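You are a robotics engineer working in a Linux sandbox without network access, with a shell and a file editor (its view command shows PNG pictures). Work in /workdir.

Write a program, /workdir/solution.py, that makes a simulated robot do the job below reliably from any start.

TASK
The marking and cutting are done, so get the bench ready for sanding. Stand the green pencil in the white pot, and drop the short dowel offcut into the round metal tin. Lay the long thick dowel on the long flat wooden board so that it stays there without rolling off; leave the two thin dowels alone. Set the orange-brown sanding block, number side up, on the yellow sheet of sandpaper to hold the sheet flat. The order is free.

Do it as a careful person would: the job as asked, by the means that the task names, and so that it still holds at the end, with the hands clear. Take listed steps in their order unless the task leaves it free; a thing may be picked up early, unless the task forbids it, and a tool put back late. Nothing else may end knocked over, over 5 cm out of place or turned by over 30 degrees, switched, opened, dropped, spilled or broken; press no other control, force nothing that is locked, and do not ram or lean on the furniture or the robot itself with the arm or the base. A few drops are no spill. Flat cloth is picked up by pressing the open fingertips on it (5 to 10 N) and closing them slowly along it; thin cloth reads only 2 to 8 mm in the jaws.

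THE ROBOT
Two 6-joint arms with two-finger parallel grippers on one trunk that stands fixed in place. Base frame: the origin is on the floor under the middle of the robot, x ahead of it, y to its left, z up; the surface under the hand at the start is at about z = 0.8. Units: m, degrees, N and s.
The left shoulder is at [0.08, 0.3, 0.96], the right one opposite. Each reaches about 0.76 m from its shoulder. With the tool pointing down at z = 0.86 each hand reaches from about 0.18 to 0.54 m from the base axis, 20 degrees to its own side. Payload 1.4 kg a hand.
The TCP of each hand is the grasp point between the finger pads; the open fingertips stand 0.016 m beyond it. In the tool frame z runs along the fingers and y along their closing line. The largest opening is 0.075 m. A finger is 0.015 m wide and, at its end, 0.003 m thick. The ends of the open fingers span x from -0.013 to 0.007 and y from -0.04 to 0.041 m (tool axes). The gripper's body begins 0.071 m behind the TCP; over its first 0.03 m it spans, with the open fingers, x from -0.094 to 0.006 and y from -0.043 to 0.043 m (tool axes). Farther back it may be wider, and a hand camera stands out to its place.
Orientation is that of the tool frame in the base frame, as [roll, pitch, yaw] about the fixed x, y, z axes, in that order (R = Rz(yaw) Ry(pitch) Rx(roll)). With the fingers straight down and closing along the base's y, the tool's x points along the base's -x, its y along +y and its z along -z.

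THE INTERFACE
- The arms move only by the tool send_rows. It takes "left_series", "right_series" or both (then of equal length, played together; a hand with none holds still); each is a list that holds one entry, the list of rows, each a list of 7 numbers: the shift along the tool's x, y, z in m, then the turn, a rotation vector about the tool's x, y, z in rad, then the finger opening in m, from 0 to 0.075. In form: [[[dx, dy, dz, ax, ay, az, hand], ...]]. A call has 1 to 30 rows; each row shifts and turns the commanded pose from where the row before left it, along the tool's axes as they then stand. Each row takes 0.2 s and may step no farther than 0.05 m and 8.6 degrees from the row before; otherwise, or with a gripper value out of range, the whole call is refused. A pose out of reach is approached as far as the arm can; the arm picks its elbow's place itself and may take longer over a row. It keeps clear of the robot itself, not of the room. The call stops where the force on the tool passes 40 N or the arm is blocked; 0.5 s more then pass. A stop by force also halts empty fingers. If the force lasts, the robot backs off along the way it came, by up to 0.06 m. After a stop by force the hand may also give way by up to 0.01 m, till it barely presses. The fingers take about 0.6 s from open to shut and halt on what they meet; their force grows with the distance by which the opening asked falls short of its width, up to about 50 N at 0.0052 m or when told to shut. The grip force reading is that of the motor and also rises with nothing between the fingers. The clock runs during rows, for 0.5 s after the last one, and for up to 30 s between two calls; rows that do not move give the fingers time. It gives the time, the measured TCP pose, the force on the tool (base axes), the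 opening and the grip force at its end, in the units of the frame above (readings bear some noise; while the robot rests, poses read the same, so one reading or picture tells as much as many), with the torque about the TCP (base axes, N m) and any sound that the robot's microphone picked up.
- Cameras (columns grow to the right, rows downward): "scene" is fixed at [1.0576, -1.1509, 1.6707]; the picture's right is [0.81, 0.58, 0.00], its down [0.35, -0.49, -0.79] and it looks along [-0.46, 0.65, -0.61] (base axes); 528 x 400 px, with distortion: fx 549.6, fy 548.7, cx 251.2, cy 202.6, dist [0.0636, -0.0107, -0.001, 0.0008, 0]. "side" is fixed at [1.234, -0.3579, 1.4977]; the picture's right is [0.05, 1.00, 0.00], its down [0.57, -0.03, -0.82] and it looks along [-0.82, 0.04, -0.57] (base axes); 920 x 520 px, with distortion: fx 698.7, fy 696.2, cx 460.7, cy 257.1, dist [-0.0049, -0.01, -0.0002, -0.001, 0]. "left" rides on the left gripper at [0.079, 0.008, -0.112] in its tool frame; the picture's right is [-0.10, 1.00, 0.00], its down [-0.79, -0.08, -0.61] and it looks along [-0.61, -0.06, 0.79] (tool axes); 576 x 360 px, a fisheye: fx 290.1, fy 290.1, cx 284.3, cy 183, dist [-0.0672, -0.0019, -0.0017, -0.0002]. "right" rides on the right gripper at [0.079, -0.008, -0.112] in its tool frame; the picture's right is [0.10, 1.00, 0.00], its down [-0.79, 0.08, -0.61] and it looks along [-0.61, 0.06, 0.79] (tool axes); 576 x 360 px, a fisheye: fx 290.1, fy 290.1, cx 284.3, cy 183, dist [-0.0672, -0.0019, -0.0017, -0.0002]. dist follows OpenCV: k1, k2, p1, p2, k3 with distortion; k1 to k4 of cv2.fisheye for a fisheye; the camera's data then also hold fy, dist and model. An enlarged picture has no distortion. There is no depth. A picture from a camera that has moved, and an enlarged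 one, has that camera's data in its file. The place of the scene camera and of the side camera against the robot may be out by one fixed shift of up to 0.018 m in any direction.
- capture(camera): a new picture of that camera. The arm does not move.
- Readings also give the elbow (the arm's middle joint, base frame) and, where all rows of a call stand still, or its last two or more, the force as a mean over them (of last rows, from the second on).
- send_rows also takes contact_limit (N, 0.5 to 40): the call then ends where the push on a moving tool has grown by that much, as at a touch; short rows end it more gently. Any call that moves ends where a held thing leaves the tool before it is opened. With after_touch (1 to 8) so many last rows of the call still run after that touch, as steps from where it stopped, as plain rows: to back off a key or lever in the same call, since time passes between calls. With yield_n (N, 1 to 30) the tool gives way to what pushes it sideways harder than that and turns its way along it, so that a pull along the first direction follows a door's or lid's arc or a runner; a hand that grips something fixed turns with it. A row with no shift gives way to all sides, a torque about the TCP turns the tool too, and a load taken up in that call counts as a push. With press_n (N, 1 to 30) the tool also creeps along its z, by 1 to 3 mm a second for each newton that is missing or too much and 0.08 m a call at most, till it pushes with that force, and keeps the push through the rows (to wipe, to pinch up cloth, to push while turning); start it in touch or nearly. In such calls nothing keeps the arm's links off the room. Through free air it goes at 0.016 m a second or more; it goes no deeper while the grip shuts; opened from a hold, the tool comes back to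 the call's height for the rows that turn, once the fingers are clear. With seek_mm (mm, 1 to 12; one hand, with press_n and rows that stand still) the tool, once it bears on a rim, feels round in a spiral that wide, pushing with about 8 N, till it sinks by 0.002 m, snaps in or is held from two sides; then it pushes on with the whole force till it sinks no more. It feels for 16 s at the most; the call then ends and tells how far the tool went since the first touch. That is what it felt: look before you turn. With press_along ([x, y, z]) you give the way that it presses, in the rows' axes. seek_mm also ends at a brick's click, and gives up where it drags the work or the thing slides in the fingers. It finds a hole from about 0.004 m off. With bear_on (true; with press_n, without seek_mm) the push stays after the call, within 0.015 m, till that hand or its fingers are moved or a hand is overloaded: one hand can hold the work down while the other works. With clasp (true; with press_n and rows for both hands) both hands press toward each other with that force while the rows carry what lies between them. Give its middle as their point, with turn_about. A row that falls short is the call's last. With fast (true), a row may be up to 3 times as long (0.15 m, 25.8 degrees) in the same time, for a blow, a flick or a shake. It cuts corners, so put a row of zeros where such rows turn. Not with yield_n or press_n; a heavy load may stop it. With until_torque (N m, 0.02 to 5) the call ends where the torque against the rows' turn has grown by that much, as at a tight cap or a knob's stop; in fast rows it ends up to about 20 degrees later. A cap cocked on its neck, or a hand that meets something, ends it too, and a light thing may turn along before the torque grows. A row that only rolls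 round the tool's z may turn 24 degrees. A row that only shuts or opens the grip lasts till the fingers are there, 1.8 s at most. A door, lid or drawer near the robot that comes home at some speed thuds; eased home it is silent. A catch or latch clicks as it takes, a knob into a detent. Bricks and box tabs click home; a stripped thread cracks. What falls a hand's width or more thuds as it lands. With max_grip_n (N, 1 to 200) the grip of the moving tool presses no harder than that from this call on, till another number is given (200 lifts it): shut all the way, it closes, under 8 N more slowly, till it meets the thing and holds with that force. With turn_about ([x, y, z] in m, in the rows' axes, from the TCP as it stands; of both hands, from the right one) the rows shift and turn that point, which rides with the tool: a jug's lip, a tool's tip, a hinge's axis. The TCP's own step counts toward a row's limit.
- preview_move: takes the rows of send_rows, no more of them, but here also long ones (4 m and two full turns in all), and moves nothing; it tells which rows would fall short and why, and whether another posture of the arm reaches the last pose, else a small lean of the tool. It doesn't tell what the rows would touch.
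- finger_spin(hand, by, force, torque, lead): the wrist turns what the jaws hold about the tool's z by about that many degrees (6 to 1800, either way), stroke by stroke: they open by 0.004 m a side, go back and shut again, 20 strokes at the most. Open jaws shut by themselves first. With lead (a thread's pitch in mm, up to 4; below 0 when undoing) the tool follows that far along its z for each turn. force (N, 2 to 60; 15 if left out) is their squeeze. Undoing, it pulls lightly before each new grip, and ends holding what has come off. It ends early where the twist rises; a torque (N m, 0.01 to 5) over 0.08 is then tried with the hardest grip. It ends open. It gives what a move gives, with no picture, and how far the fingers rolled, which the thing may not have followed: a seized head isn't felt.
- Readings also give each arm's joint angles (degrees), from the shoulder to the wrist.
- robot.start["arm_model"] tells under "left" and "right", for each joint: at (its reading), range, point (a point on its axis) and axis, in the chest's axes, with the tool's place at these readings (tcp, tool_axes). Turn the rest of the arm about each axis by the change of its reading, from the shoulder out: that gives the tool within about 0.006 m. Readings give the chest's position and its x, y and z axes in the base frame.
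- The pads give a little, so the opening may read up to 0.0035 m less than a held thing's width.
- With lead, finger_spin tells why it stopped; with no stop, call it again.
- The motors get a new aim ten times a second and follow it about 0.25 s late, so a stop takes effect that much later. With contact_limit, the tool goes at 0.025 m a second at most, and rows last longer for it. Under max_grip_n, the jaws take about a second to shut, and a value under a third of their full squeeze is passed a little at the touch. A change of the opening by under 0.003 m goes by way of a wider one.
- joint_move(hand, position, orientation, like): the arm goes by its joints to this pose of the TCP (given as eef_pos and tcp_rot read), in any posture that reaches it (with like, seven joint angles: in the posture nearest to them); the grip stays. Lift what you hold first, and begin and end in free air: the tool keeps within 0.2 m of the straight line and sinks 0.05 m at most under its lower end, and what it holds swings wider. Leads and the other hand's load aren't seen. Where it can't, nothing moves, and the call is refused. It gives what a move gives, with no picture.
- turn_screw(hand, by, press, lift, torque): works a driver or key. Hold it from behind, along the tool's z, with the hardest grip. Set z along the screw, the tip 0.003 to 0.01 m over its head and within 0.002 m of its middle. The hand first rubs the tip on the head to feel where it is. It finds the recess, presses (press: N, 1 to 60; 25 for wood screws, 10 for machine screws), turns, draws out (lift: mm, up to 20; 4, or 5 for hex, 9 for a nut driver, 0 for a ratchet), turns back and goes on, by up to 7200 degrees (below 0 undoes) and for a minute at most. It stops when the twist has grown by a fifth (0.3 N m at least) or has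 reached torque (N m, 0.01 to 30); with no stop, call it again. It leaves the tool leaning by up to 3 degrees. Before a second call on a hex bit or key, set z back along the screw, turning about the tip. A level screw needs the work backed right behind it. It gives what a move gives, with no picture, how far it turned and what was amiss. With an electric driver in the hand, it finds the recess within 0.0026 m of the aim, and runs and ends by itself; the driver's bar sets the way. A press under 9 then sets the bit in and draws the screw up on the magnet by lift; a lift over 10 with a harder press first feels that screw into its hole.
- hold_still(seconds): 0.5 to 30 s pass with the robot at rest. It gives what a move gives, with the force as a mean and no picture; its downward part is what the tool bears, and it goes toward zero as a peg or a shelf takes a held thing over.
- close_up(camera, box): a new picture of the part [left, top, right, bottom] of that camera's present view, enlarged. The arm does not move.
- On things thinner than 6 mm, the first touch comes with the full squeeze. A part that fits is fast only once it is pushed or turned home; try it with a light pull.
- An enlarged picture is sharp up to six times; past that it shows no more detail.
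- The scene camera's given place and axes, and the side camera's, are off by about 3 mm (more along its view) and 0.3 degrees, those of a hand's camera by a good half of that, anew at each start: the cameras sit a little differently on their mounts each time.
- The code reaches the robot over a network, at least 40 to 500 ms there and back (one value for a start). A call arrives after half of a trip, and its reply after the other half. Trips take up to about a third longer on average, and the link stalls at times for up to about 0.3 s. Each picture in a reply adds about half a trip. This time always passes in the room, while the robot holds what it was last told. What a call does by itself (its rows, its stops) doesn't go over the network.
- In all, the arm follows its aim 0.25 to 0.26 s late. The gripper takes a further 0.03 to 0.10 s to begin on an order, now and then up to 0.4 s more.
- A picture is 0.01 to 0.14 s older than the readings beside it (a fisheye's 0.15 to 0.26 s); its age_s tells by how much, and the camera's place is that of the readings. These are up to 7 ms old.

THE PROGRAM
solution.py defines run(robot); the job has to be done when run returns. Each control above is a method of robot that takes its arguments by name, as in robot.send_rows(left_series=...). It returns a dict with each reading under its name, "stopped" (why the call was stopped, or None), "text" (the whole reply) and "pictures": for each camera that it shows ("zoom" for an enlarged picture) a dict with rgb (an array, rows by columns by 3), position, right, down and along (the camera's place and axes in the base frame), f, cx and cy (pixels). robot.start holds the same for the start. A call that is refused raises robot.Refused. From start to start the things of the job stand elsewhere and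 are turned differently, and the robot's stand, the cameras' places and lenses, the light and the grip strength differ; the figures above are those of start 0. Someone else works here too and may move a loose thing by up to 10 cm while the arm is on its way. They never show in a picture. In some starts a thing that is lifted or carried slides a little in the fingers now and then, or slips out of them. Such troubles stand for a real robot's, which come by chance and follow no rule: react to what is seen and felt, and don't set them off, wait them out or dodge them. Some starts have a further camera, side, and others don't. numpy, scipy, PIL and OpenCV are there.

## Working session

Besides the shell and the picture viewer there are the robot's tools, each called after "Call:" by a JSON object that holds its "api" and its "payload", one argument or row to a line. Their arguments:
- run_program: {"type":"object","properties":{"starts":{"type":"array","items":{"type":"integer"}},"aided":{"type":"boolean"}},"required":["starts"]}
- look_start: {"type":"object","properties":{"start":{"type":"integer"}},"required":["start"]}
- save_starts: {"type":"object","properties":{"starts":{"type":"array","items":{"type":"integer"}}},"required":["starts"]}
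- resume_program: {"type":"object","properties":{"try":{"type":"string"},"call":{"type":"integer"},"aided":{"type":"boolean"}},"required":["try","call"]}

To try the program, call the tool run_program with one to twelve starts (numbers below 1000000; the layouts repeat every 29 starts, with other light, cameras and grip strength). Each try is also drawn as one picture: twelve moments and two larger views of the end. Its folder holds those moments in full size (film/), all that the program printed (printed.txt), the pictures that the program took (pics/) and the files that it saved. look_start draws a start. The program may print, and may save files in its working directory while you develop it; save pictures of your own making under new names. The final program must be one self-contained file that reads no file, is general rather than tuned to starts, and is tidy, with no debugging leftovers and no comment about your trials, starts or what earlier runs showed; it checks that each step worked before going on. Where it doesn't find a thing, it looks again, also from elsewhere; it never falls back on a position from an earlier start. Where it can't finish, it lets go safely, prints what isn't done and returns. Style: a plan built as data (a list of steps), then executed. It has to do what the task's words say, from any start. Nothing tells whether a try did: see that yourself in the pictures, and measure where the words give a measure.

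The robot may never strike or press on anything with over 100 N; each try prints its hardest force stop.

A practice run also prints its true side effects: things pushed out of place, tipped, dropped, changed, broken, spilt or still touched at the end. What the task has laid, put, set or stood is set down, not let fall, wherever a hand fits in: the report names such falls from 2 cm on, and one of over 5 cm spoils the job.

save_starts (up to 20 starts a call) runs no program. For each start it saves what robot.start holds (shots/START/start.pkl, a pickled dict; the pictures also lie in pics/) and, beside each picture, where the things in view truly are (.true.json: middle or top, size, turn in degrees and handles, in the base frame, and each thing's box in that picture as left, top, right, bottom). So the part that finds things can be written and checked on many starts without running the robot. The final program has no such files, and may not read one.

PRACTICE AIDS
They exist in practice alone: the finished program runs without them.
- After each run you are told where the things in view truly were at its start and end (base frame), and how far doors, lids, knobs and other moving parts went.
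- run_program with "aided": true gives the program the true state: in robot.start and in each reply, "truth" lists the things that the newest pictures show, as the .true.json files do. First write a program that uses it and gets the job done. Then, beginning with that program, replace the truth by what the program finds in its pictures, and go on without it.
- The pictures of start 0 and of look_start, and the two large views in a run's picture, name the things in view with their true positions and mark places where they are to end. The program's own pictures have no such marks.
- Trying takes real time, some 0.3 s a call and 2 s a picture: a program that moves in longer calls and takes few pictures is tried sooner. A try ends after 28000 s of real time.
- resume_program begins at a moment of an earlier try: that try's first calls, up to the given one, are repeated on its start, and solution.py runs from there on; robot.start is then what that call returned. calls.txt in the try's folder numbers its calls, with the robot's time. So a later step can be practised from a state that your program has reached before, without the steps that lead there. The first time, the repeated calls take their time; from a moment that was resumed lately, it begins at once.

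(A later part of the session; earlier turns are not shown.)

Call:
{"api": "run_program", "payload": {
  "starts": [391,392,393,394,395,396,397,398,399,400,401,402]
}}

```text
start 391: the program ran to its end; ended at 344 s after 179 calls; force stops 0; side effects: none; picture: runs/050_start391/film.png
truly, at the start (base frame, m): pencil middle [0.47, -0.36, 0.804], turned 90.0 degrees; pen pot middle [0.512, -0.566, 0.85], turned -136.0 degrees; dowel end middle [0.525, -0.43, 0.815], turned 0.0 degrees; scrap tin middle [0.567, -0.325, 0.835], turned 74.0 degrees; thick four-spot dowel middle [0.4, -0.33, 0.816], turned 90.0 degrees; backer board top top [0.281, -0.332, 0.838], turned 93.0 degrees; coarse sanding block middle [0.511, 0.041, 0.816], turned 148.0 degrees; sandpaper sheet middle [0.52, -0.11, 0.8], its own corners [[0.599, -0.154, 0.8], [0.579, -0.041, 0.8], [0.441, -0.065, 0.8], [0.461, -0.179, 0.8]], 100% lying open; tape measure middle [0.29, 0.32, 0.833], turned 110.0 degrees; sander switch middle [0.401, 0.507, 0.887], slid to 0.0 (shut 0.0, open 0.016); palm sander middle [0.365, 0.524, 0.867], turned 164.0 degrees; fine sanding block middle [0.65, 0.33, 0.816], turned 82.0 degrees; cordless drill middle [0.349, -0.858, 0.936], turned -62.0 degrees; battery pack middle [0.348, -0.856, 0.823], turned -62.0 degrees; drill direction switch middle [0.351, -0.85, 0.962], slid to 0.006 (shut -0.006, open 0.006); battery pack middle [0.289, 0.568, 0.885], turned 162.0 degrees
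truly, at the end (base frame, m): pencil middle [0.497, -0.554, 0.883], turned 137.0 degrees; pen pot middle [0.512, -0.566, 0.85], turned -136.0 degrees; dowel end middle [0.639, -0.311, 0.819], turned 101.0 degrees; scrap tin middle [0.617, -0.299, 0.835], turned 75.0 degrees; thick four-spot dowel middle [0.281, -0.331, 0.854], turned 93.0 degrees; backer board top top [0.281, -0.332, 0.838], turned 93.0 degrees; coarse sanding block middle [0.518, -0.111, 0.816], turned 179.0 degrees; sandpaper sheet middle [0.52, -0.11, 0.8], its own corners [[0.599, -0.154, 0.8], [0.579, -0.041, 0.8], [0.441, -0.065, 0.8], [0.461, -0.179, 0.8]], 100% lying open; tape measure middle [0.29, 0.32, 0.833], turned 110.0 degrees; backer board middle [0.281, -0.332, 0.819], turned 93.0 degrees; sander switch middle [0.401, 0.507, 0.887], slid to 0.0 (shut 0.0, open 0.016); palm sander middle [0.365, 0.524, 0.867], turned 164.0 degrees; battery pack middle [0.289, 0.568, 0.885], turned 162.0 degrees; fine sanding block middle [0.65, 0.33, 0.816], turned 82.0 degrees
truly, parts that move: sander switch slides from 0 (shut) to 16 (open) mm: 0 at the start, 0 to 0 on the way, 0 at the end; drill direction switch slides from -6 (shut) to 6 (open) mm: 6 at the start, 6 to 6 on the way, 6 at the end; drill trigger slides from 0 (shut) to 10 (open) mm: -0 at the start, -0 to -0 on the way, -0 at the end; drill speed switch slides from 0 (shut) to 14 (open) mm: 0 at the start, 0 to 0 on the way, 0 at the end
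The bench is ready for sanding.

start 392: the program ran to its end; ended at 343 s after 185 calls; force stops 0; side effects: none; picture: runs/050_start392/film.png
truly, at the start (base frame, m): pencil middle [0.471, -0.375, 0.804], turned 91.0 degrees; pen pot middle [0.521, -0.658, 0.85], turned 30.0 degrees; dowel end middle [0.559, -0.448, 0.815], turned -34.0 degrees; scrap tin middle [0.546, -0.329, 0.835], turned 178.0 degrees; thick four-spot dowel middle [0.388, -0.297, 0.816], turned -88.0 degrees; backer board top top [0.281, -0.382, 0.838], turned 93.0 degrees; coarse sanding block middle [0.513, 0.043, 0.816], turned -11.0 degrees; sandpaper sheet middle [0.52, -0.16, 0.8], its own corners [[0.599, -0.204, 0.8], [0.579, -0.091, 0.8], [0.441, -0.115, 0.8], [0.461, -0.229, 0.8]], 100% lying open; tape measure middle [0.29, 0.27, 0.833], turned 110.0 degrees; sander switch middle [0.401, 0.457, 0.887], slid to 0.0 (shut 0.0, open 0.016); palm sander middle [0.365, 0.474, 0.867], turned 164.0 degrees; battery pack middle [0.289, 0.518, 0.885], turned 162.0 degrees; backer board middle [0.281, -0.382, 0.819], turned 93.0 degrees; fine sanding block middle [0.65, 0.28, 0.816], turned 82.0 degrees; cordless drill middle [0.349, -0.908, 0.936], turned -62.0 degrees; battery pack middle [0.348, -0.906, 0.823], turned -62.0 degrees
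truly, at the end (base frame, m): pencil middle [0.533, -0.671, 0.882], turned 140.0 degrees; pen pot middle [0.521, -0.658, 0.85], turned 30.0 degrees; dowel end middle [0.547, -0.331, 0.819], turned 24.0 degrees; scrap tin middle [0.546, -0.329, 0.835], turned 178.0 degrees; thick four-spot dowel middle [0.28, -0.381, 0.854], turned -87.0 degrees; backer board top top [0.281, -0.382, 0.838], turned 93.0 degrees; coarse sanding block middle [0.523, -0.16, 0.816], turned 9.0 degrees; sandpaper sheet middle [0.521, -0.159, 0.8], its own corners [[0.6, -0.204, 0.8], [0.581, -0.091, 0.8], [0.443, -0.114, 0.801], [0.462, -0.228, 0.8]], 100% lying open; tape measure middle [0.29, 0.27, 0.833], turned 110.0 degrees; sander switch middle [0.401, 0.457, 0.887], slid to 0.0 (shut 0.0, open 0.016); backer board middle [0.281, -0.382, 0.819], turned 93.0 degrees; palm sander middle [0.365, 0.474, 0.867], turned 164.0 degrees; battery pack middle [0.289, 0.518, 0.885], turned 162.0 degrees; fine sanding block middle [0.65, 0.28, 0.816], turned 82.0 degrees
truly, parts that move: sander switch slides from 0 (shut) to 16 (open) mm: 0 at the start, 0 to 0 on the way, 0 at the end; drill direction switch slides from -6 (shut) to 6 (open) mm: 6 at the start, 6 to 6 on the way, 6 at the end; drill speed switch slides from 0 (shut) to 14 (open) mm: 0 at the start, 0 to 0 on the way, 0 at the end; drill trigger slides from 0 (shut) to 10 (open) mm: -0 at the start, -0 to -0 on the way, -0 at the end; spare bar clamp release lever turns from 0 (shut) to 22 (open) degrees: -0 at the start, -0 to -0 on the way, -0 at the end
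The bench is ready for sanding.

start 393: the program ran to its end; ended at 422 s after 223 calls; force stops 0; side effects: none; picture: runs/050_start393/film.png
truly, at the start (base frame, m): pencil middle [0.512, -0.416, 0.804], turned -106.0 degrees; pen pot middle [0.622, -0.64, 0.85], turned -112.0 degrees; dowel end middle [0.683, -0.431, 0.815], turned 58.0 degrees; scrap tin middle [0.635, -0.307, 0.835], turned -127.0 degrees; thick four-spot dowel middle [0.45, -0.38, 0.816], turned 90.0 degrees; backer board top top [0.331, -0.382, 0.838], turned 93.0 degrees; coarse sanding block middle [0.488, 0.088, 0.816], turned -6.0 degrees; sandpaper sheet middle [0.57, -0.16, 0.8], its own corners [[0.649, -0.204, 0.8], [0.629, -0.091, 0.8], [0.491, -0.115, 0.8], [0.511, -0.229, 0.8]], 100% lying open; tape measure middle [0.34, 0.27, 0.833], turned 110.0 degrees; sander switch middle [0.451, 0.457, 0.887], slid to 0.0 (shut 0.0, open 0.016); palm sander middle [0.415, 0.474, 0.867], turned 164.0 degrees; battery pack middle [0.339, 0.518, 0.885], turned 162.0 degrees; backer board middle [0.331, -0.382, 0.819], turned 93.0 degrees; fine sanding block middle [0.7, 0.28, 0.816], turned 82.0 degrees; cordless drill middle [0.399, -0.908, 0.936], turned -62.0 degrees; battery pack middle [0.398, -0.906, 0.823], turned -62.0 degrees
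truly, at the end (base frame, m): pencil middle [0.604, -0.637, 0.883], turned -23.0 degrees; pen pot middle [0.622, -0.64, 0.85], turned -112.0 degrees; dowel end middle [0.635, -0.305, 0.819], turned 19.0 degrees; scrap tin middle [0.635, -0.307, 0.835], turned -127.0 degrees; thick four-spot dowel middle [0.33, -0.383, 0.854], turned 93.0 degrees; backer board top top [0.331, -0.382, 0.838], turned 93.0 degrees; coarse sanding block middle [0.572, -0.16, 0.816], turned 11.0 degrees; sandpaper sheet middle [0.571, -0.16, 0.8], its own corners [[0.651, -0.204, 0.8], [0.63, -0.091, 0.8], [0.492, -0.116, 0.801], [0.513, -0.229, 0.8]], 100% lying open; tape measure middle [0.34, 0.27, 0.833], turned 110.0 degrees; backer board middle [0.331, -0.382, 0.819], turned 93.0 degrees; sander switch middle [0.451, 0.457, 0.887], slid to 0.0 (shut 0.0, open 0.016); battery pack middle [0.339, 0.518, 0.885], turned 162.0 degrees; palm sander middle [0.415, 0.474, 0.867], turned 164.0 degrees
truly, parts that move: sander switch slides from 0 (shut) to 16 (open) mm: 0 at the start, 0 to 0 on the way, 0 at the end; drill direction switch slides from -6 (shut) to 6 (open) mm: 6 at the start, 6 to 6 on the way, 6 at the end; spare bar clamp release lever turns from 0 (shut) to 22 (open) degrees: -0 at the start, -0 to -0 on the way, -0 at the end; drill speed switch slides from 0 (shut) to 14 (open) mm: 0 at the start, 0 to 0 on the way, 0 at the end; drill trigger slides from 0 (shut) to 10 (open) mm: -0 at the start, -0 to -0 on the way, -0 at the end
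While trying to stand the pencil in the pot: the pencil slipped out of the fingers
The bench is ready for sanding.

start 394: the program ran to its end; ended at 372 s after 187 calls; force stops 0; side effects: none; picture: runs/050_start394/film.png
truly, at the start (base frame, m): pencil middle [0.534, -0.419, 0.804], turned -176.0 degrees; pen pot middle [0.496, -0.589, 0.85], turned -26.0 degrees; dowel end middle [0.611, -0.523, 0.815], turned -107.0 degrees; scrap tin middle [0.528, -0.306, 0.835], turned -89.0 degrees; thick four-spot dowel middle [0.4, -0.33, 0.816], turned 90.0 degrees; backer board top top [0.281, -0.332, 0.838], turned 93.0 degrees; coarse sanding block middle [0.558, 0.153, 0.816], turned 48.0 degrees; sandpaper sheet middle [0.52, -0.11, 0.8], its own corners [[0.599, -0.154, 0.8], [0.579, -0.041, 0.8], [0.441, -0.065, 0.8], [0.461, -0.179, 0.8]], 100% lying open; tape measure middle [0.29, 0.32, 0.833], turned 110.0 degrees; sander switch middle [0.401, 0.507, 0.887], slid to 0.0 (shut 0.0, open 0.016); palm sander middle [0.365, 0.524, 0.867], turned 164.0 degrees; fine sanding block middle [0.65, 0.33, 0.816], turned 82.0 degrees; cordless drill middle [0.349, -0.858, 0.936], turned -62.0 degrees; battery pack middle [0.348, -0.856, 0.823], turned -62.0 degrees; drill direction switch middle [0.351, -0.85, 0.962], slid to 0.006 (shut -0.006, open 0.006); battery pack middle [0.289, 0.568, 0.885], turned 162.0 degrees
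truly, at the end (base frame, m): pencil middle [0.508, -0.574, 0.883], turned 43.0 degrees; pen pot middle [0.496, -0.589, 0.85], turned -26.0 degrees; dowel end middle [0.511, -0.289, 0.82], turned -139.0 degrees; scrap tin middle [0.528, -0.306, 0.835], turned -89.0 degrees; thick four-spot dowel middle [0.28, -0.332, 0.854], turned 93.0 degrees; backer board top top [0.281, -0.332, 0.838], turned 93.0 degrees; coarse sanding block middle [0.516, -0.108, 0.816], turned -10.0 degrees; sandpaper sheet middle [0.52, -0.11, 0.8], its own corners [[0.599, -0.155, 0.8], [0.579, -0.041, 0.8], [0.441, -0.066, 0.8], [0.461, -0.179, 0.8]], 100% lying open; tape measure middle [0.29, 0.32, 0.833], turned 110.0 degrees; backer board middle [0.281, -0.332, 0.819], turned 93.0 degrees; sander switch middle [0.401, 0.507, 0.887], slid to 0.0 (shut 0.0, open 0.016); palm sander middle [0.365, 0.524, 0.867], turned 164.0 degrees; battery pack middle [0.289, 0.568, 0.885], turned 162.0 degrees; fine sanding block middle [0.65, 0.33, 0.816], turned 82.0 degrees
truly, parts that move: sander switch slides from 0 (shut) to 16 (open) mm: 0 at the start, 0 to 0 on the way, 0 at the end; drill direction switch slides from -6 (shut) to 6 (open) mm: 6 at the start, 6 to 6 on the way, 6 at the end; drill speed switch slides from 0 (shut) to 14 (open) mm: 0 at the start, 0 to 0 on the way, 0 at the end; spare bar clamp release lever turns from 0 (shut) to 22 (open) degrees: -0 at the start, -0 to -0 on the way, -0 at the end
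The bench is ready for sanding.

start 395: the program ran to its end; ended at 359 s after 174 calls; force stops 0; side effects: none; picture: runs/050_start395/film.png
truly, at the start (base frame, m): pencil middle [0.529, -0.322, 0.804], turned -75.0 degrees; pen pot middle [0.551, -0.697, 0.85], turned -72.0 degrees; dowel end middle [0.685, -0.574, 0.815], turned 121.0 degrees; scrap tin middle [0.64, -0.316, 0.835], turned -4.0 degrees; thick four-spot dowel middle [0.45, -0.38, 0.816], turned 90.0 degrees; backer board top top [0.331, -0.382, 0.838], turned 93.0 degrees; coarse sanding block middle [0.629, 0.075, 0.816], turned -107.0 degrees; sandpaper sheet middle [0.57, -0.16, 0.8], its own corners [[0.649, -0.204, 0.8], [0.629, -0.091, 0.8], [0.491, -0.115, 0.8], [0.511, -0.229, 0.8]], 100% lying open; tape measure middle [0.34, 0.27, 0.833], turned 110.0 degrees; backer board middle [0.331, -0.382, 0.819], turned 93.0 degrees; sander switch middle [0.451, 0.457, 0.887], slid to 0.0 (shut 0.0, open 0.016); palm sander middle [0.415, 0.474, 0.867], turned 164.0 degrees; battery pack middle [0.339, 0.518, 0.885], turned 162.0 degrees; fine sanding block middle [0.7, 0.28, 0.816], turned 82.0 degrees; thin dowel middle [0.747, -0.29, 0.808], turned 90.0 degrees; thin dowel middle [0.786, -0.32, 0.808], turned 90.0 degrees
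truly, at the end (base frame, m): pencil middle [0.533, -0.699, 0.882], turned -1.0 degrees; pen pot middle [0.551, -0.697, 0.85], turned -72.0 degrees; dowel end middle [0.616, -0.304, 0.819], turned -95.0 degrees; scrap tin middle [0.64, -0.316, 0.835], turned -4.0 degrees; thick four-spot dowel middle [0.332, -0.381, 0.854], turned 93.0 degrees; backer board top top [0.331, -0.382, 0.838], turned 93.0 degrees; coarse sanding block middle [0.566, -0.161, 0.816], turned -150.0 degrees; sandpaper sheet middle [0.57, -0.159, 0.8], its own corners [[0.649, -0.204, 0.8], [0.629, -0.091, 0.8], [0.491, -0.115, 0.801], [0.511, -0.228, 0.8]], 100% lying open; tape measure middle [0.34, 0.27, 0.833], turned 110.0 degrees; backer board middle [0.331, -0.382, 0.819], turned 93.0 degrees; sander switch middle [0.451, 0.457, 0.887], slid to 0.0 (shut 0.0, open 0.016); battery pack middle [0.339, 0.518, 0.885], turned 162.0 degrees; palm sander middle [0.415, 0.474, 0.867], turned 164.0 degrees
truly, parts that move: sander switch slides from 0 (shut) to 16 (open) mm: 0 at the start, 0 to 0 on the way, 0 at the end; spare bar clamp release lever turns from 0 (shut) to 22 (open) degrees: -0 at the start, -0 to -0 on the way, -0 at the end; spare bar clamp trigger turns from 0 (shut) to 24 (open) degrees: -0 at the start, -0 to -0 on the way, -0 at the end; drill direction switch slides from -6 (shut) to 6 (open) mm: 6 at the start, 6 to 6 on the way, 6 at the end; drill speed switch slides from 0 (shut) to 14 (open) mm: 0 at the start, 0 to 0 on the way, 0 at the end; drill trigger slides from 0 (shut) to 10 (open) mm: -0 at the start, -0 to -0 on the way, -0 at the end; drill chuck turns from 0 (shut) to 360 (open) degrees: 0 at the start, 0 to 0 on the way, 0 at the end
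The bench is ready for sanding.

start 396: the program ran to its end; ended at 1108 s after 522 calls; force stops 0; side effects: none; picture: runs/050_start396/film.png
truly, at the start (base frame, m): pencil middle [0.559, -0.421, 0.804], turned -150.0 degrees; pen pot middle [0.593, -0.705, 0.85], turned 149.0 degrees; dowel end middle [0.605, -0.514, 0.815], turned -144.0 degrees; scrap tin middle [0.594, -0.287, 0.835], turned 98.0 degrees; thick four-spot dowel middle [0.45, -0.38, 0.816], turned 90.0 degrees; backer board top top [0.331, -0.382, 0.838], turned 93.0 degrees; coarse sanding block middle [0.633, 0.005, 0.816], turned 56.0 degrees; sandpaper sheet middle [0.57, -0.16, 0.8], its own corners [[0.649, -0.204, 0.8], [0.629, -0.091, 0.8], [0.491, -0.115, 0.8], [0.511, -0.229, 0.8]], 100% lying open; tape measure middle [0.34, 0.27, 0.833], turned 110.0 degrees; sander switch middle [0.451, 0.457, 0.887], slid to 0.0 (shut 0.0, open 0.016); palm sander middle [0.415, 0.474, 0.867], turned 164.0 degrees; battery pack middle [0.339, 0.518, 0.885], turned 162.0 degrees; backer board middle [0.331, -0.382, 0.819], turned 93.0 degrees; fine sanding block middle [0.7, 0.28, 0.816], turned 82.0 degrees; cordless drill middle [0.399, -0.908, 0.936], turned -62.0 degrees; battery pack middle [0.398, -0.906, 0.823], turned -62.0 degrees
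truly, at the end (base frame, m): pencil middle [0.602, -0.721, 0.883], turned 134.0 degrees; pen pot middle [0.593, -0.705, 0.85], turned 149.0 degrees; dowel end middle [0.591, -0.28, 0.819], turned -128.0 degrees; scrap tin middle [0.594, -0.287, 0.835], turned 98.0 degrees; thick four-spot dowel middle [0.333, -0.381, 0.854], turned 93.0 degrees; backer board top top [0.331, -0.382, 0.838], turned 93.0 degrees; coarse sanding block middle [0.579, -0.157, 0.816], turned 10.0 degrees; sandpaper sheet middle [0.594, -0.151, 0.8], its own corners [[0.669, -0.201, 0.8], [0.657, -0.086, 0.8], [0.518, -0.102, 0.801], [0.53, -0.216, 0.8]], 100% lying open; tape measure middle [0.34, 0.27, 0.833], turned 110.0 degrees; backer board middle [0.331, -0.382, 0.819], turned 93.0 degrees; sander switch middle [0.451, 0.457, 0.887], slid to 0.0 (shut 0.0, open 0.016); battery pack middle [0.339, 0.518, 0.885], turned 162.0 degrees; palm sander middle [0.415, 0.474, 0.867], turned 164.0 degrees
truly, parts that move: sander switch slides from 0 (shut) to 16 (open) mm: 0 at the start, 0 to 0 on the way, 0 at the end; drill direction switch slides from -6 (shut) to 6 (open) mm: 6 at the start, 6 to 6 on the way, 6 at the end; spare bar clamp release lever turns from 0 (shut) to 22 (open) degrees: -0 at the start, -0 to -0 on the way, -0 at the end; spare bar clamp trigger turns from 0 (shut) to 24 (open) degrees: -0 at the start, -0 to -0 on the way, -0 at the end; drill speed switch slides from 0 (shut) to 14 (open) mm: 0 at the start, 0 to 0 on the way, 0 at the end; drill trigger slides from 0 (shut) to 10 (open) mm: -0 at the start, -0 to -0 on the way, -0 at the end; drill chuck turns from 0 (shut) to 360 (open) degrees: 0 at the start, 0 to 0 on the way, 0 at the end
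While trying to set the sanding block on the sandpaper: the sheet cannot be found
While trying to set the sanding block on the sandpaper: the sheet cannot be found
While trying to set the sanding block on the sandpaper: the sheet cannot be found
While trying to set the sanding block on the sandpaper: the sheet cannot be found
While trying to set the sanding block on the sandpaper: the sheet cannot be found
While trying to set the sanding block on the sandpaper: the sheet cannot be found
While trying to set the sanding block on the sandpaper: the sheet cannot be found
The bench is ready for sanding.

start 397: the program ran to its end; ended at 521 s after 235 calls; force stops 0; side effects: none; picture: runs/050_start397/film.png
truly, at the start (base frame, m): pencil middle [0.503, -0.363, 0.804], turned -103.0 degrees; pen pot middle [0.582, -0.701, 0.85], turned 92.0 degrees; dowel end middle [0.544, -0.49, 0.815], turned 163.0 degrees; scrap tin middle [0.639, -0.335, 0.835], turned 37.0 degrees; thick four-spot dowel middle [0.45, -0.38, 0.816], turned 90.0 degrees; backer board top top [0.331, -0.382, 0.838], turned 93.0 degrees; coarse sanding block middle [0.471, 0.091, 0.816], turned 137.0 degrees; sandpaper sheet middle [0.57, -0.16, 0.8], its own corners [[0.649, -0.204, 0.8], [0.629, -0.091, 0.8], [0.491, -0.115, 0.8], [0.511, -0.229, 0.8]], 100% lying open; tape measure middle [0.34, 0.27, 0.833], turned 110.0 degrees; sander switch middle [0.451, 0.457, 0.887], slid to 0.0 (shut 0.0, open 0.016); palm sander middle [0.415, 0.474, 0.867], turned 164.0 degrees; battery pack middle [0.339, 0.518, 0.885], turned 162.0 degrees; backer board middle [0.331, -0.382, 0.819], turned 93.0 degrees; fine sanding block middle [0.7, 0.28, 0.816], turned 82.0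 degrees; cordless drill middle [0.399, -0.908, 0.936], turned -62.0 degrees; battery pack middle [0.398, -0.906, 0.823], turned -62.0 degrees
truly, at the end (base frame, m): pencil middle [0.58, -0.719, 0.882], turned 88.0 degrees; pen pot middle [0.582, -0.701, 0.85], turned 92.0 degrees; dowel end middle [0.635, -0.334, 0.825], turned -71.0 degrees; scrap tin middle [0.639, -0.335, 0.835], turned 37.0 degrees; thick four-spot dowel middle [0.332, -0.381, 0.854], turned 93.0 degrees; backer board top top [0.331, -0.382, 0.838], turned 93.0 degrees; coarse sanding block middle [0.568, -0.163, 0.816], turned 10.0 degrees; sandpaper sheet middle [0.57, -0.16, 0.8], its own corners [[0.649, -0.205, 0.8], [0.629, -0.091, 0.8], [0.491, -0.116, 0.801], [0.511, -0.229, 0.8]], 100% lying open; tape measure middle [0.34, 0.27, 0.833], turned 110.0 degrees; backer board middle [0.331, -0.382, 0.819], turned 93.0 degrees; sander switch middle [0.451, 0.457, 0.887], slid to 0.0 (shut 0.0, open 0.016); palm sander middle [0.415, 0.474, 0.867], turned 164.0 degrees
truly, parts that move: sander switch slides from 0 (shut) to 16 (open) mm: 0 at the start, 0 to 0 on the way, 0 at the end; drill direction switch slides from -6 (shut) to 6 (open) mm: 6 at the start, 6 to 6 on the way, 6 at the end; drill trigger slides from 0 (shut) to 10 (open) mm: -0 at the start, -0 to -0 on the way, -0 at the end; spare bar clamp release lever turns from 0 (shut) to 22 (open) degrees: -0 at the start, -0 to -0 on the way, -0 at the end; drill speed switch slides from 0 (shut) to 14 (open) mm: 0 at the start, 0 to 0 on the way, 0 at the end; drill chuck turns from 0 (shut) to 360 (open) degrees: 0 at the start, 0 to 0 on the way, 0 at the end; spare bar clamp trigger turns from 0 (shut) to 24 (open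) degrees: -0 at the start, -0 to -0 on the way, -0 at the end
While trying to lay the thick dowel on the board: the dowel slipped out of the fingers
The bench is ready for sanding.

start 398: the program ran to its end; ended at 329 s after 182 calls; force stops 0; side effects: none; picture: runs/050_start398/film.png
truly, at the start (base frame, m): pencil middle [0.47, -0.41, 0.804], turned 90.0 degrees; pen pot middle [0.492, -0.68, 0.85], turned 8.0 degrees; dowel end middle [0.601, -0.494, 0.815], turned -54.0 degrees; scrap tin middle [0.539, -0.326, 0.835], turned -87.0 degrees; thick four-spot dowel middle [0.4, -0.38, 0.816], turned 90.0 degrees; backer board top top [0.281, -0.382, 0.838], turned 93.0 degrees; coarse sanding block middle [0.584, -0.006, 0.816], turned -142.0 degrees; sandpaper sheet middle [0.52, -0.16, 0.8], its own corners [[0.599, -0.204, 0.8], [0.579, -0.091, 0.8], [0.441, -0.115, 0.8], [0.461, -0.229, 0.8]], 100% lying open; tape measure middle [0.29, 0.27, 0.833], turned 110.0 degrees; sander switch middle [0.401, 0.457, 0.887], slid to 0.0 (shut 0.0, open 0.016); backer board middle [0.281, -0.382, 0.819], turned 93.0 degrees; palm sander middle [0.365, 0.474, 0.867], turned 164.0 degrees; battery pack middle [0.289, 0.518, 0.885], turned 162.0 degrees; fine sanding block middle [0.65, 0.28, 0.816], turned 82.0 degrees; thin dowel middle [0.697, -0.29, 0.808], turned 90.0 degrees; thin dowel middle [0.736, -0.32, 0.808], turned 90.0 degrees
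truly, at the end (base frame, m): pencil middle [0.476, -0.671, 0.882], turned -27.0 degrees; pen pot middle [0.492, -0.68, 0.85], turned 8.0 degrees; dowel end middle [0.519, -0.309, 0.82], turned -149.0 degrees; scrap tin middle [0.539, -0.326, 0.835], turned -87.0 degrees; thick four-spot dowel middle [0.282, -0.384, 0.854], turned 93.0 degrees; backer board top top [0.281, -0.382, 0.838], turned 93.0 degrees; coarse sanding block middle [0.535, -0.16, 0.816], turned -168.0 degrees; sandpaper sheet middle [0.534, -0.159, 0.8], its own corners [[0.614, -0.202, 0.8], [0.593, -0.089, 0.8], [0.455, -0.115, 0.801], [0.476, -0.228, 0.8]], 100% lying open; tape measure middle [0.29, 0.27, 0.833], turned 110.0 degrees; sander switch middle [0.401, 0.457, 0.887], slid to 0.0 (shut 0.0, open 0.016); backer board middle [0.281, -0.382, 0.819], turned 93.0 degrees; palm sander middle [0.365, 0.474, 0.867], turned 164.0 degrees; battery pack middle [0.289, 0.518, 0.885], turned 162.0 degrees; fine sanding block middle [0.65, 0.28, 0.816], turned 82.0 degrees
truly, parts that move: sander switch slides from 0 (shut) to 16 (open) mm: 0 at the start, 0 to 0 on the way, 0 at the end; drill speed switch slides from 0 (shut) to 14 (open) mm: 0 at the start, 0 to 0 on the way, 0 at the end; drill direction switch slides from -6 (shut) to 6 (open) mm: 6 at the start, 6 to 6 on the way, 6 at the end; drill trigger slides from 0 (shut) to 10 (open) mm: -0 at the start, -0 to -0 on the way, -0 at the end; drill chuck turns from 0 (shut) to 360 (open) degrees: 0 at the start, 0 to 0 on the way, 0 at the end; spare bar clamp release lever turns from 0 (shut) to 22 (open) degrees: -0 at the start, -0 to -0 on the way, -0 at the end
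The bench is ready for sanding.

start 399: the program ran to its end; ended at 431 s after 196 calls; force stops 0; side effects: none; picture: runs/050_start399/film.png
truly, at the start (base frame, m): pencil middle [0.479, -0.253, 0.804], turned 90.0 degrees; pen pot middle [0.613, -0.497, 0.85], turned -21.0 degrees; dowel end middle [0.586, -0.383, 0.815], turned 29.0 degrees; scrap tin middle [0.562, -0.216, 0.835], turned 3.0 degrees; thick four-spot dowel middle [0.4, -0.23, 0.816], turned 90.0 degrees; backer board top top [0.281, -0.232, 0.838], turned 93.0 degrees; coarse sanding block middle [0.571, 0.179, 0.816], turned 29.0 degrees; sandpaper sheet middle [0.52, -0.01, 0.8], its own corners [[0.599, -0.054, 0.8], [0.579, 0.059, 0.8], [0.441, 0.035, 0.8], [0.461, -0.079, 0.8]], 100% lying open; backer board middle [0.281, -0.232, 0.819], turned 93.0 degrees; tape measure middle [0.29, 0.42, 0.833], turned 110.0 degrees; fine sanding block middle [0.65, 0.43, 0.816], turned 82.0 degrees; palm sander middle [0.365, 0.624, 0.867], turned 164.0 degrees; thin dowel middle [0.697, -0.14, 0.808], turned 90.0 degrees; thin dowel middle [0.736, -0.17, 0.808], turned 90.0 degrees
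truly, at the end (base frame, m): pencil middle [0.627, -0.509, 0.883], turned -36.0 degrees; pen pot middle [0.613, -0.497, 0.85], turned -21.0 degrees; dowel end middle [0.578, -0.195, 0.82], turned 130.0 degrees; scrap tin middle [0.562, -0.216, 0.835], turned 3.0 degrees; thick four-spot dowel middle [0.282, -0.233, 0.854], turned 93.0 degrees; backer board top top [0.281, -0.232, 0.838], turned 93.0 degrees; coarse sanding block middle [0.517, -0.011, 0.816], turned 10.0 degrees; sandpaper sheet middle [0.52, -0.01, 0.8], its own corners [[0.599, -0.055, 0.8], [0.579, 0.059, 0.8], [0.441, 0.035, 0.801], [0.461, -0.079, 0.8]], 100% lying open; backer board middle [0.281, -0.232, 0.819], turned 93.0 degrees; tape measure middle [0.29, 0.42, 0.833], turned 110.0 degrees; fine sanding block middle [0.65, 0.43, 0.816], turned 82.0 degrees
truly, parts that move: drill direction switch slides from -6 (shut) to 6 (open) mm: 6 at the start, 6 to 6 on the way, 6 at the end; drill trigger slides from 0 (shut) to 10 (open) mm: -0 at the start, -0 to -0 on the way, -0 at the end; drill speed switch slides from 0 (shut) to 14 (open) mm: 0 at the start, 0 to 0 on the way, 0 at the end; spare bar clamp release lever turns from 0 (shut) to 22 (open) degrees: -0 at the start, -0 to -0 on the way, -0 at the end; sander switch slides from 0 (shut) to 16 (open) mm: 0 at the start, 0 to 0 on the way, 0 at the end; spare bar clamp trigger turns from 0 (shut) to 24 (open) degrees: -0 at the start, -0 to -0 on the way, -0 at the end; spare bar clamp sliding jaw slides from 0 (shut) to 155 (open) mm: 35 at the start, 35 to 35 on the way, 35 at the end
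The bench is ready for sanding.

start 400: the program ran to its end; ended at 353 s after 188 calls; force stops 0; side effects: none; picture: runs/050_start400/film.png
truly, at the start (base frame, m): pencil middle [0.447, -0.324, 0.804], turned 94.0 degrees; pen pot middle [0.571, -0.633, 0.85], turned 103.0 degrees; dowel end middle [0.648, -0.504, 0.815], turned -36.0 degrees; scrap tin middle [0.569, -0.281, 0.835], turned -162.0 degrees; thick four-spot dowel middle [0.4, -0.33, 0.816], turned 90.0 degrees; backer board top top [0.281, -0.332, 0.838], turned 93.0 degrees; coarse sanding block middle [0.467, 0.134, 0.816], turned -17.0 degrees; sandpaper sheet middle [0.52, -0.11, 0.8], its own corners [[0.599, -0.154, 0.8], [0.579, -0.041, 0.8], [0.441, -0.065, 0.8], [0.461, -0.179, 0.8]], 100% lying open; tape measure middle [0.29, 0.32, 0.833], turned 110.0 degrees; backer board middle [0.281, -0.332, 0.819], turned 93.0 degrees; sander switch middle [0.401, 0.507, 0.887], slid to 0.0 (shut 0.0, open 0.016); palm sander middle [0.365, 0.524, 0.867], turned 164.0 degrees; fine sanding block middle [0.65, 0.33, 0.816], turned 82.0 degrees; battery pack middle [0.289, 0.568, 0.885], turned 162.0 degrees; thin dowel middle [0.697, -0.24, 0.808], turned 90.0 degrees; thin dowel middle [0.736, -0.27, 0.808], turned 90.0 degrees
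truly, at the end (base frame, m): pencil middle [0.546, -0.629, 0.89], turned 174.0 degrees; pen pot middle [0.571, -0.633, 0.85], turned 103.0 degrees; dowel end middle [0.55, -0.268, 0.82], turned -139.0 degrees; scrap tin middle [0.569, -0.281, 0.835], turned -162.0 degrees; thick four-spot dowel middle [0.28, -0.332, 0.854], turned 93.0 degrees; backer board top top [0.281, -0.332, 0.838], turned 93.0 degrees; coarse sanding block middle [0.516, -0.109, 0.816], turned -10.0 degrees; sandpaper sheet middle [0.519, -0.109, 0.8], its own corners [[0.598, -0.154, 0.8], [0.578, -0.04, 0.8], [0.44, -0.064, 0.8], [0.46, -0.178, 0.8]], 100% lying open; tape measure middle [0.29, 0.32, 0.833], turned 110.0 degrees; backer board middle [0.281, -0.332, 0.819], turned 93.0 degrees; sander switch middle [0.401, 0.507, 0.887], slid to 0.0 (shut 0.0, open 0.016); palm sander middle [0.365, 0.524, 0.867], turned 164.0 degrees; battery pack middle [0.289, 0.568, 0.885], turned 162.0 degrees; fine sanding block middle [0.65, 0.33, 0.816], turned 82.0 degrees
truly, parts that move: sander switch slides from 0 (shut) to 16 (open) mm: 0 at the start, 0 to 0 on the way, 0 at the end; spare bar clamp release lever turns from 0 (shut) to 22 (open) degrees: -0 at the start, -0 to -0 on the way, -0 at the end; drill speed switch slides from 0 (shut) to 14 (open) mm: 0 at the start, 0 to 0 on the way, 0 at the end; drill chuck turns from 0 (shut) to 360 (open) degrees: 0 at the start, 0 to 0 on the way, 0 at the end; spare bar clamp trigger turns from 0 (shut) to 24 (open) degrees: -0 at the start, -0 to -0 on the way, -0 at the end; spare bar clamp sliding jaw slides from 0 (shut) to 155 (open) mm: 35 at the start, 35 to 35 on the way, 35 at the end
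The bench is ready for sanding.

start 401: the program ran to its end; ended at 357 s after 185 calls; force stops 0; side effects: none; picture: runs/050_start401/film.png
truly, at the start (base frame, m): pencil middle [0.446, -0.407, 0.804], turned 90.0 degrees; pen pot middle [0.589, -0.602, 0.85], turned -167.0 degrees; dowel end middle [0.579, -0.496, 0.815], turned 11.0 degrees; scrap tin middle [0.555, -0.397, 0.835], turned -11.0 degrees; thick four-spot dowel middle [0.4, -0.38, 0.816], turned 90.0 degrees; backer board top top [0.281, -0.382, 0.838], turned 93.0 degrees; coarse sanding block middle [0.483, 0.062, 0.816], turned 162.0 degrees; sandpaper sheet middle [0.52, -0.16, 0.8], its own corners [[0.599, -0.204, 0.8], [0.579, -0.091, 0.8], [0.441, -0.115, 0.8], [0.461, -0.229, 0.8]], 100% lying open; tape measure middle [0.29, 0.27, 0.833], turned 110.0 degrees; backer board middle [0.281, -0.382, 0.819], turned 93.0 degrees; sander switch middle [0.401, 0.457, 0.887], slid to 0.0 (shut 0.0, open 0.016); palm sander middle [0.365, 0.474, 0.867], turned 164.0 degrees; battery pack middle [0.289, 0.518, 0.885], turned 162.0 degrees; fine sanding block middle [0.65, 0.28, 0.816], turned 82.0 degrees; thin dowel middle [0.697, -0.29, 0.808], turned 90.0 degrees; thin dowel middle [0.736, -0.32, 0.808], turned 90.0 degrees
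truly, at the end (base frame, m): pencil middle [0.602, -0.614, 0.882], turned 139.0 degrees; pen pot middle [0.589, -0.602, 0.85], turned -167.0 degrees; dowel end middle [0.542, -0.373, 0.82], turned -160.0 degrees; scrap tin middle [0.555, -0.397, 0.835], turned -11.0 degrees; thick four-spot dowel middle [0.281, -0.381, 0.854], turned 93.0 degrees; backer board top top [0.281, -0.382, 0.838], turned 93.0 degrees; coarse sanding block middle [0.509, -0.159, 0.816], turned 157.0 degrees; sandpaper sheet middle [0.511, -0.157, 0.8], its own corners [[0.589, -0.204, 0.8], [0.571, -0.09, 0.8], [0.433, -0.111, 0.801], [0.45, -0.225, 0.8]], 100% lying open; tape measure middle [0.29, 0.27, 0.833], turned 110.0 degrees; sander switch middle [0.401, 0.457, 0.887], slid to 0.0 (shut 0.0, open 0.016); backer board middle [0.281, -0.382, 0.819], turned 93.0 degrees; palm sander middle [0.365, 0.474, 0.867], turned 164.0 degrees; battery pack middle [0.289, 0.518, 0.885], turned 162.0 degrees; fine sanding block middle [0.65, 0.28, 0.816], turned 82.0 degrees
truly, parts that move: sander switch slides from 0 (shut) to 16 (open) mm: 0 at the start, 0 to 0 on the way, 0 at the end; drill speed switch slides from 0 (shut) to 14 (open) mm: 0 at the start, 0 to 0 on the way, 0 at the end; drill direction switch slides from -6 (shut) to 6 (open) mm: 6 at the start, 6 to 6 on the way, 6 at the end; spare bar clamp release lever turns from 0 (shut) to 22 (open) degrees: -0 at the start, -0 to -0 on the way, -0 at the end
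The bench is ready for sanding.

start 402: the program ran to its end; ended at 400 s after 187 calls; force stops 0; side effects: none; picture: runs/050_start402/film.png
truly, at the start (base frame, m): pencil middle [0.589, -0.471, 0.804], turned 125.0 degrees; pen pot middle [0.545, -0.627, 0.85], turned 167.0 degrees; dowel end middle [0.683, -0.524, 0.815], turned -128.0 degrees; scrap tin middle [0.561, -0.281, 0.835], turned -73.0 degrees; thick four-spot dowel middle [0.45, -0.33, 0.816], turned 90.0 degrees; backer board top top [0.331, -0.332, 0.838], turned 93.0 degrees; coarse sanding block middle [0.584, 0.035, 0.816], turned -63.0 degrees; sandpaper sheet middle [0.57, -0.11, 0.8], its own corners [[0.649, -0.154, 0.8], [0.629, -0.041, 0.8], [0.491, -0.065, 0.8], [0.511, -0.179, 0.8]], 100% lying open; tape measure middle [0.34, 0.32, 0.833], turned 110.0 degrees; sander switch middle [0.451, 0.507, 0.887], slid to 0.0 (shut 0.0, open 0.016); palm sander middle [0.415, 0.524, 0.867], turned 164.0 degrees; battery pack middle [0.339, 0.568, 0.885], turned 162.0 degrees; fine sanding block middle [0.7, 0.33, 0.816], turned 82.0 degrees; backer board middle [0.331, -0.332, 0.819], turned 93.0 degrees; cordless drill middle [0.399, -0.858, 0.936], turned -62.0 degrees; battery pack middle [0.398, -0.856, 0.823], turned -62.0 degrees
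truly, at the end (base frame, m): pencil middle [0.548, -0.608, 0.883], turned 90.0 degrees; pen pot middle [0.545, -0.627, 0.85], turned 167.0 degrees; dowel end middle [0.549, -0.29, 0.819], turned -69.0 degrees; scrap tin middle [0.561, -0.281, 0.835], turned -73.0 degrees; thick four-spot dowel middle [0.332, -0.332, 0.854], turned 93.0 degrees; backer board top top [0.331, -0.332, 0.838], turned 93.0 degrees; coarse sanding block middle [0.563, -0.108, 0.816], turned -28.0 degrees; sandpaper sheet middle [0.571, -0.099, 0.8], its own corners [[0.644, -0.153, 0.8], [0.637, -0.038, 0.8], [0.497, -0.046, 0.8], [0.504, -0.161, 0.8]], 100% lying open; tape measure middle [0.34, 0.32, 0.833], turned 110.0 degrees; backer board middle [0.331, -0.332, 0.819], turned 93.0 degrees; sander switch middle [0.451, 0.507, 0.887], slid to 0.0 (shut 0.0, open 0.016); palm sander middle [0.415, 0.524, 0.867], turned 164.0 degrees
truly, parts that move: sander switch slides from 0 (shut) to 16 (open) mm: 0 at the start, 0 to 0 on the way, 0 at the end; drill direction switch slides from -6 (shut) to 6 (open) mm: 6 at the start, 6 to 6 on the way, 6 at the end; drill trigger slides from 0 (shut) to 10 (open) mm: -0 at the start, -0 to -0 on the way, -0 at the end; drill speed switch slides from 0 (shut) to 14 (open) mm: 0 at the start, 0 to 0 on the way, 0 at the end; spare bar clamp release lever turns from 0 (shut) to 22 (open) degrees: -0 at the start, -0 to -0 on the way, -0 at the end; spare bar clamp trigger turns from 0 (shut) to 24 (open) degrees: -0 at the start, -0 to -0 on the way, -0 at the end; spare bar clamp sliding jaw slides from 0 (shut) to 155 (open) mm: 35 at the start, 35 to 35 on the way, 35 at the end; drill chuck turns from 0 (shut) to 360 (open) degrees: 0 at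 the start, 0 to 0 on the way, 0 at the end
The bench is ready for sanding.
```

View /workdir/runs/050_start396/film.png

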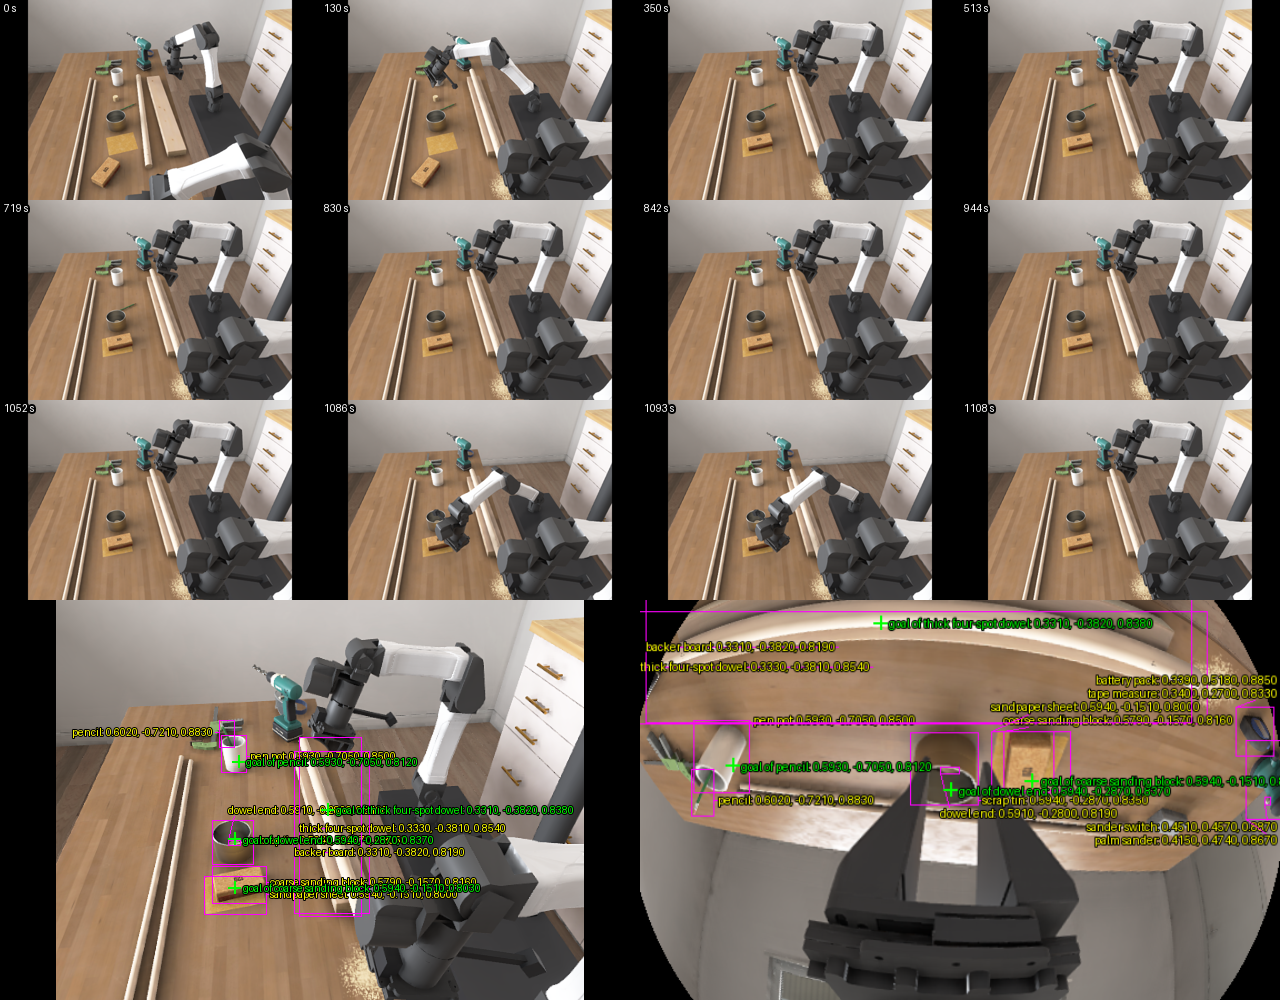

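```bash
cd /workdir && ls runs/050_start396/pics | grep png | tr '\n' ' '; echo; ls runs/050_start397/pics | grep png | tr '\n' ' '
```

```text
000_left.png 000_right.png 000_scene.png 000_side.png 006_scene.png 007_side.png 011_left.png 014_left.png 018_right.png 021_right.png 024_right.png 026_scene.png 030_right.png 031_scene.png 033_right.png 034_scene.png 036_right.png 037_scene.png 045_right.png 048_right.png 049_scene.png 052_right.png 061_right.png 065_scene.png 067_scene.png 068_scene.png 072_right.png 073_scene.png 075_right.png 076_scene.png 078_right.png 079_scene.png 087_right.png 091_right.png 093_right.png 096_right.png 105_right.png 107_scene.png 108_side.png 109_scene.png 112_right.png 116_right.png 118_right.png 128_right.png 131_right.png 132_right.png 133_scene.png 134_side.png 137_right.png 147_right.png 151_scene.png 152_side.png 153_scene.png 154_side.png 156_right.png 160_right.png 164_right.png 166_right.png 168_right.png 172_left.png 174_left.png 176_scene.png 177_side.png 178_scene.png 179_side.png 182_right.png 187_right.png 189_right.png 191_right.png 195_left.png 197_left.png 199_scene.png 200_side.png 201_scene.png 202_side.png 204_right.png 209_right.png 213_right.png 215_right.png 217_right.png 221_left.png 223_left.png 225_scene.png 226_side.png 227_scene.png 228_side.png 231_right.png 235_right.png 238_right.png 240_right.png 243_left.png 245_left.png 248_scene.png 249_side.png 250_scene.png 251_side.png 253_right.png 257_right.png 262_right.png 264_right.png 266_right.png 269_left.png 271_left.png 274_scene.png 275_side.png 276_scene.png 277_side.png 280_right.png 284_right.png 286_right.png 289_right.png 292_left.png 294_left.png 296_scene.png 297_side.png 298_scene.png 299_side.png 301_right.png 305_right.png 310_right.png 312_right.png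 314_right.png 317_left.png 319_left.png 321_scene.png 322_side.png 323_scene.png 324_side.png 327_right.png 331_right.png 333_right.png 335_right.png 339_left.png 341_left.png 344_scene.png 345_side.png 346_scene.png 347_side.png 349_right.png 353_right.png 357_right.png 360_right.png 362_right.png 365_left.png 367_left.png 369_scene.png 370_side.png 371_scene.png 372_side.png 375_right.png 379_right.png 381_right.png 383_right.png 386_left.png 389_left.png 391_scene.png 394_right.png 396_right.png 398_right.png 406_right.png 410_right.png 411_scene.png 412_right.png 413_scene.png 414_side.png 418_right.png 419_scene.png 426_right.png 429_scene.png 431_scene.png 433_scene.png 434_scene.png 435_side.png 437_scene.png 438_side.png 439_scene.png 440_side.png 443_right.png 447_right.png 450_right.png 452_right.png 454_right.png 458_left.png 460_left.png 462_scene.png 463_side.png 464_scene.png 465_side.png 468_right.png 472_right.png 474_right.png 476_right.png 479_left.png 481_left.png 483_scene.png 484_scene.png 485_side.png 486_scene.png 487_side.png 489_right.png 493_right.png 497_right.png 499_right.png 501_right.png 504_left.png 507_left.png 509_scene.png 510_side.png 511_scene.png 512_side.png 515_right.png 519_right.png 521_right.png 523_right.png 526_left.png 528_left.png 531_scene.png 532_side.png 533_scene.png 534_side.png 536_right.png 540_right.png 542_scene.png 543_scene.png 544_side.png 546_scene.png 548_scene.png 549_scene.png 550_side.png 552_scene.png 554_scene.png 555_scene.png 556_side.png 557_scene.png 
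000_left.png 000_right.png 000_scene.png 000_side.png 006_scene.png 007_side.png 011_left.png 014_left.png 018_right.png 021_right.png 024_right.png 026_scene.png 030_right.png 031_scene.png 033_right.png 034_scene.png 036_right.png 037_scene.png 055_scene.png 057_scene.png 058_scene.png 062_right.png 063_scene.png 065_right.png 066_scene.png 068_right.png 069_scene.png 077_right.png 080_right.png 081_scene.png 084_right.png 093_right.png 096_scene.png 098_scene.png 099_scene.png 104_right.png 105_scene.png 107_right.png 108_scene.png 110_right.png 111_scene.png 118_right.png 123_right.png 124_scene.png 127_right.png 136_right.png 138_scene.png 139_side.png 140_scene.png 146_right.png 147_left.png 150_right.png 152_left.png 155_right.png 156_left.png 159_right.png 160_left.png 169_scene.png 173_right.png 175_right.png 179_right.png 186_right.png 190_right.png 191_scene.png 192_side.png 193_right.png 194_scene.png 195_side.png 198_right.png 205_right.png 209_scene.png 211_scene.png 212_scene.png 213_scene.png 216_right.png 218_right.png 219_scene.png 221_right.png 222_scene.png 229_right.png 234_right.png 235_scene.png 236_right.png 237_scene.png 238_side.png 241_right.png 242_scene.png 249_right.png 251_scene.png 253_scene.png 255_scene.png 256_scene.png 257_side.png 259_scene.png 261_scene.png 262_scene.png 263_scene.png 
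```

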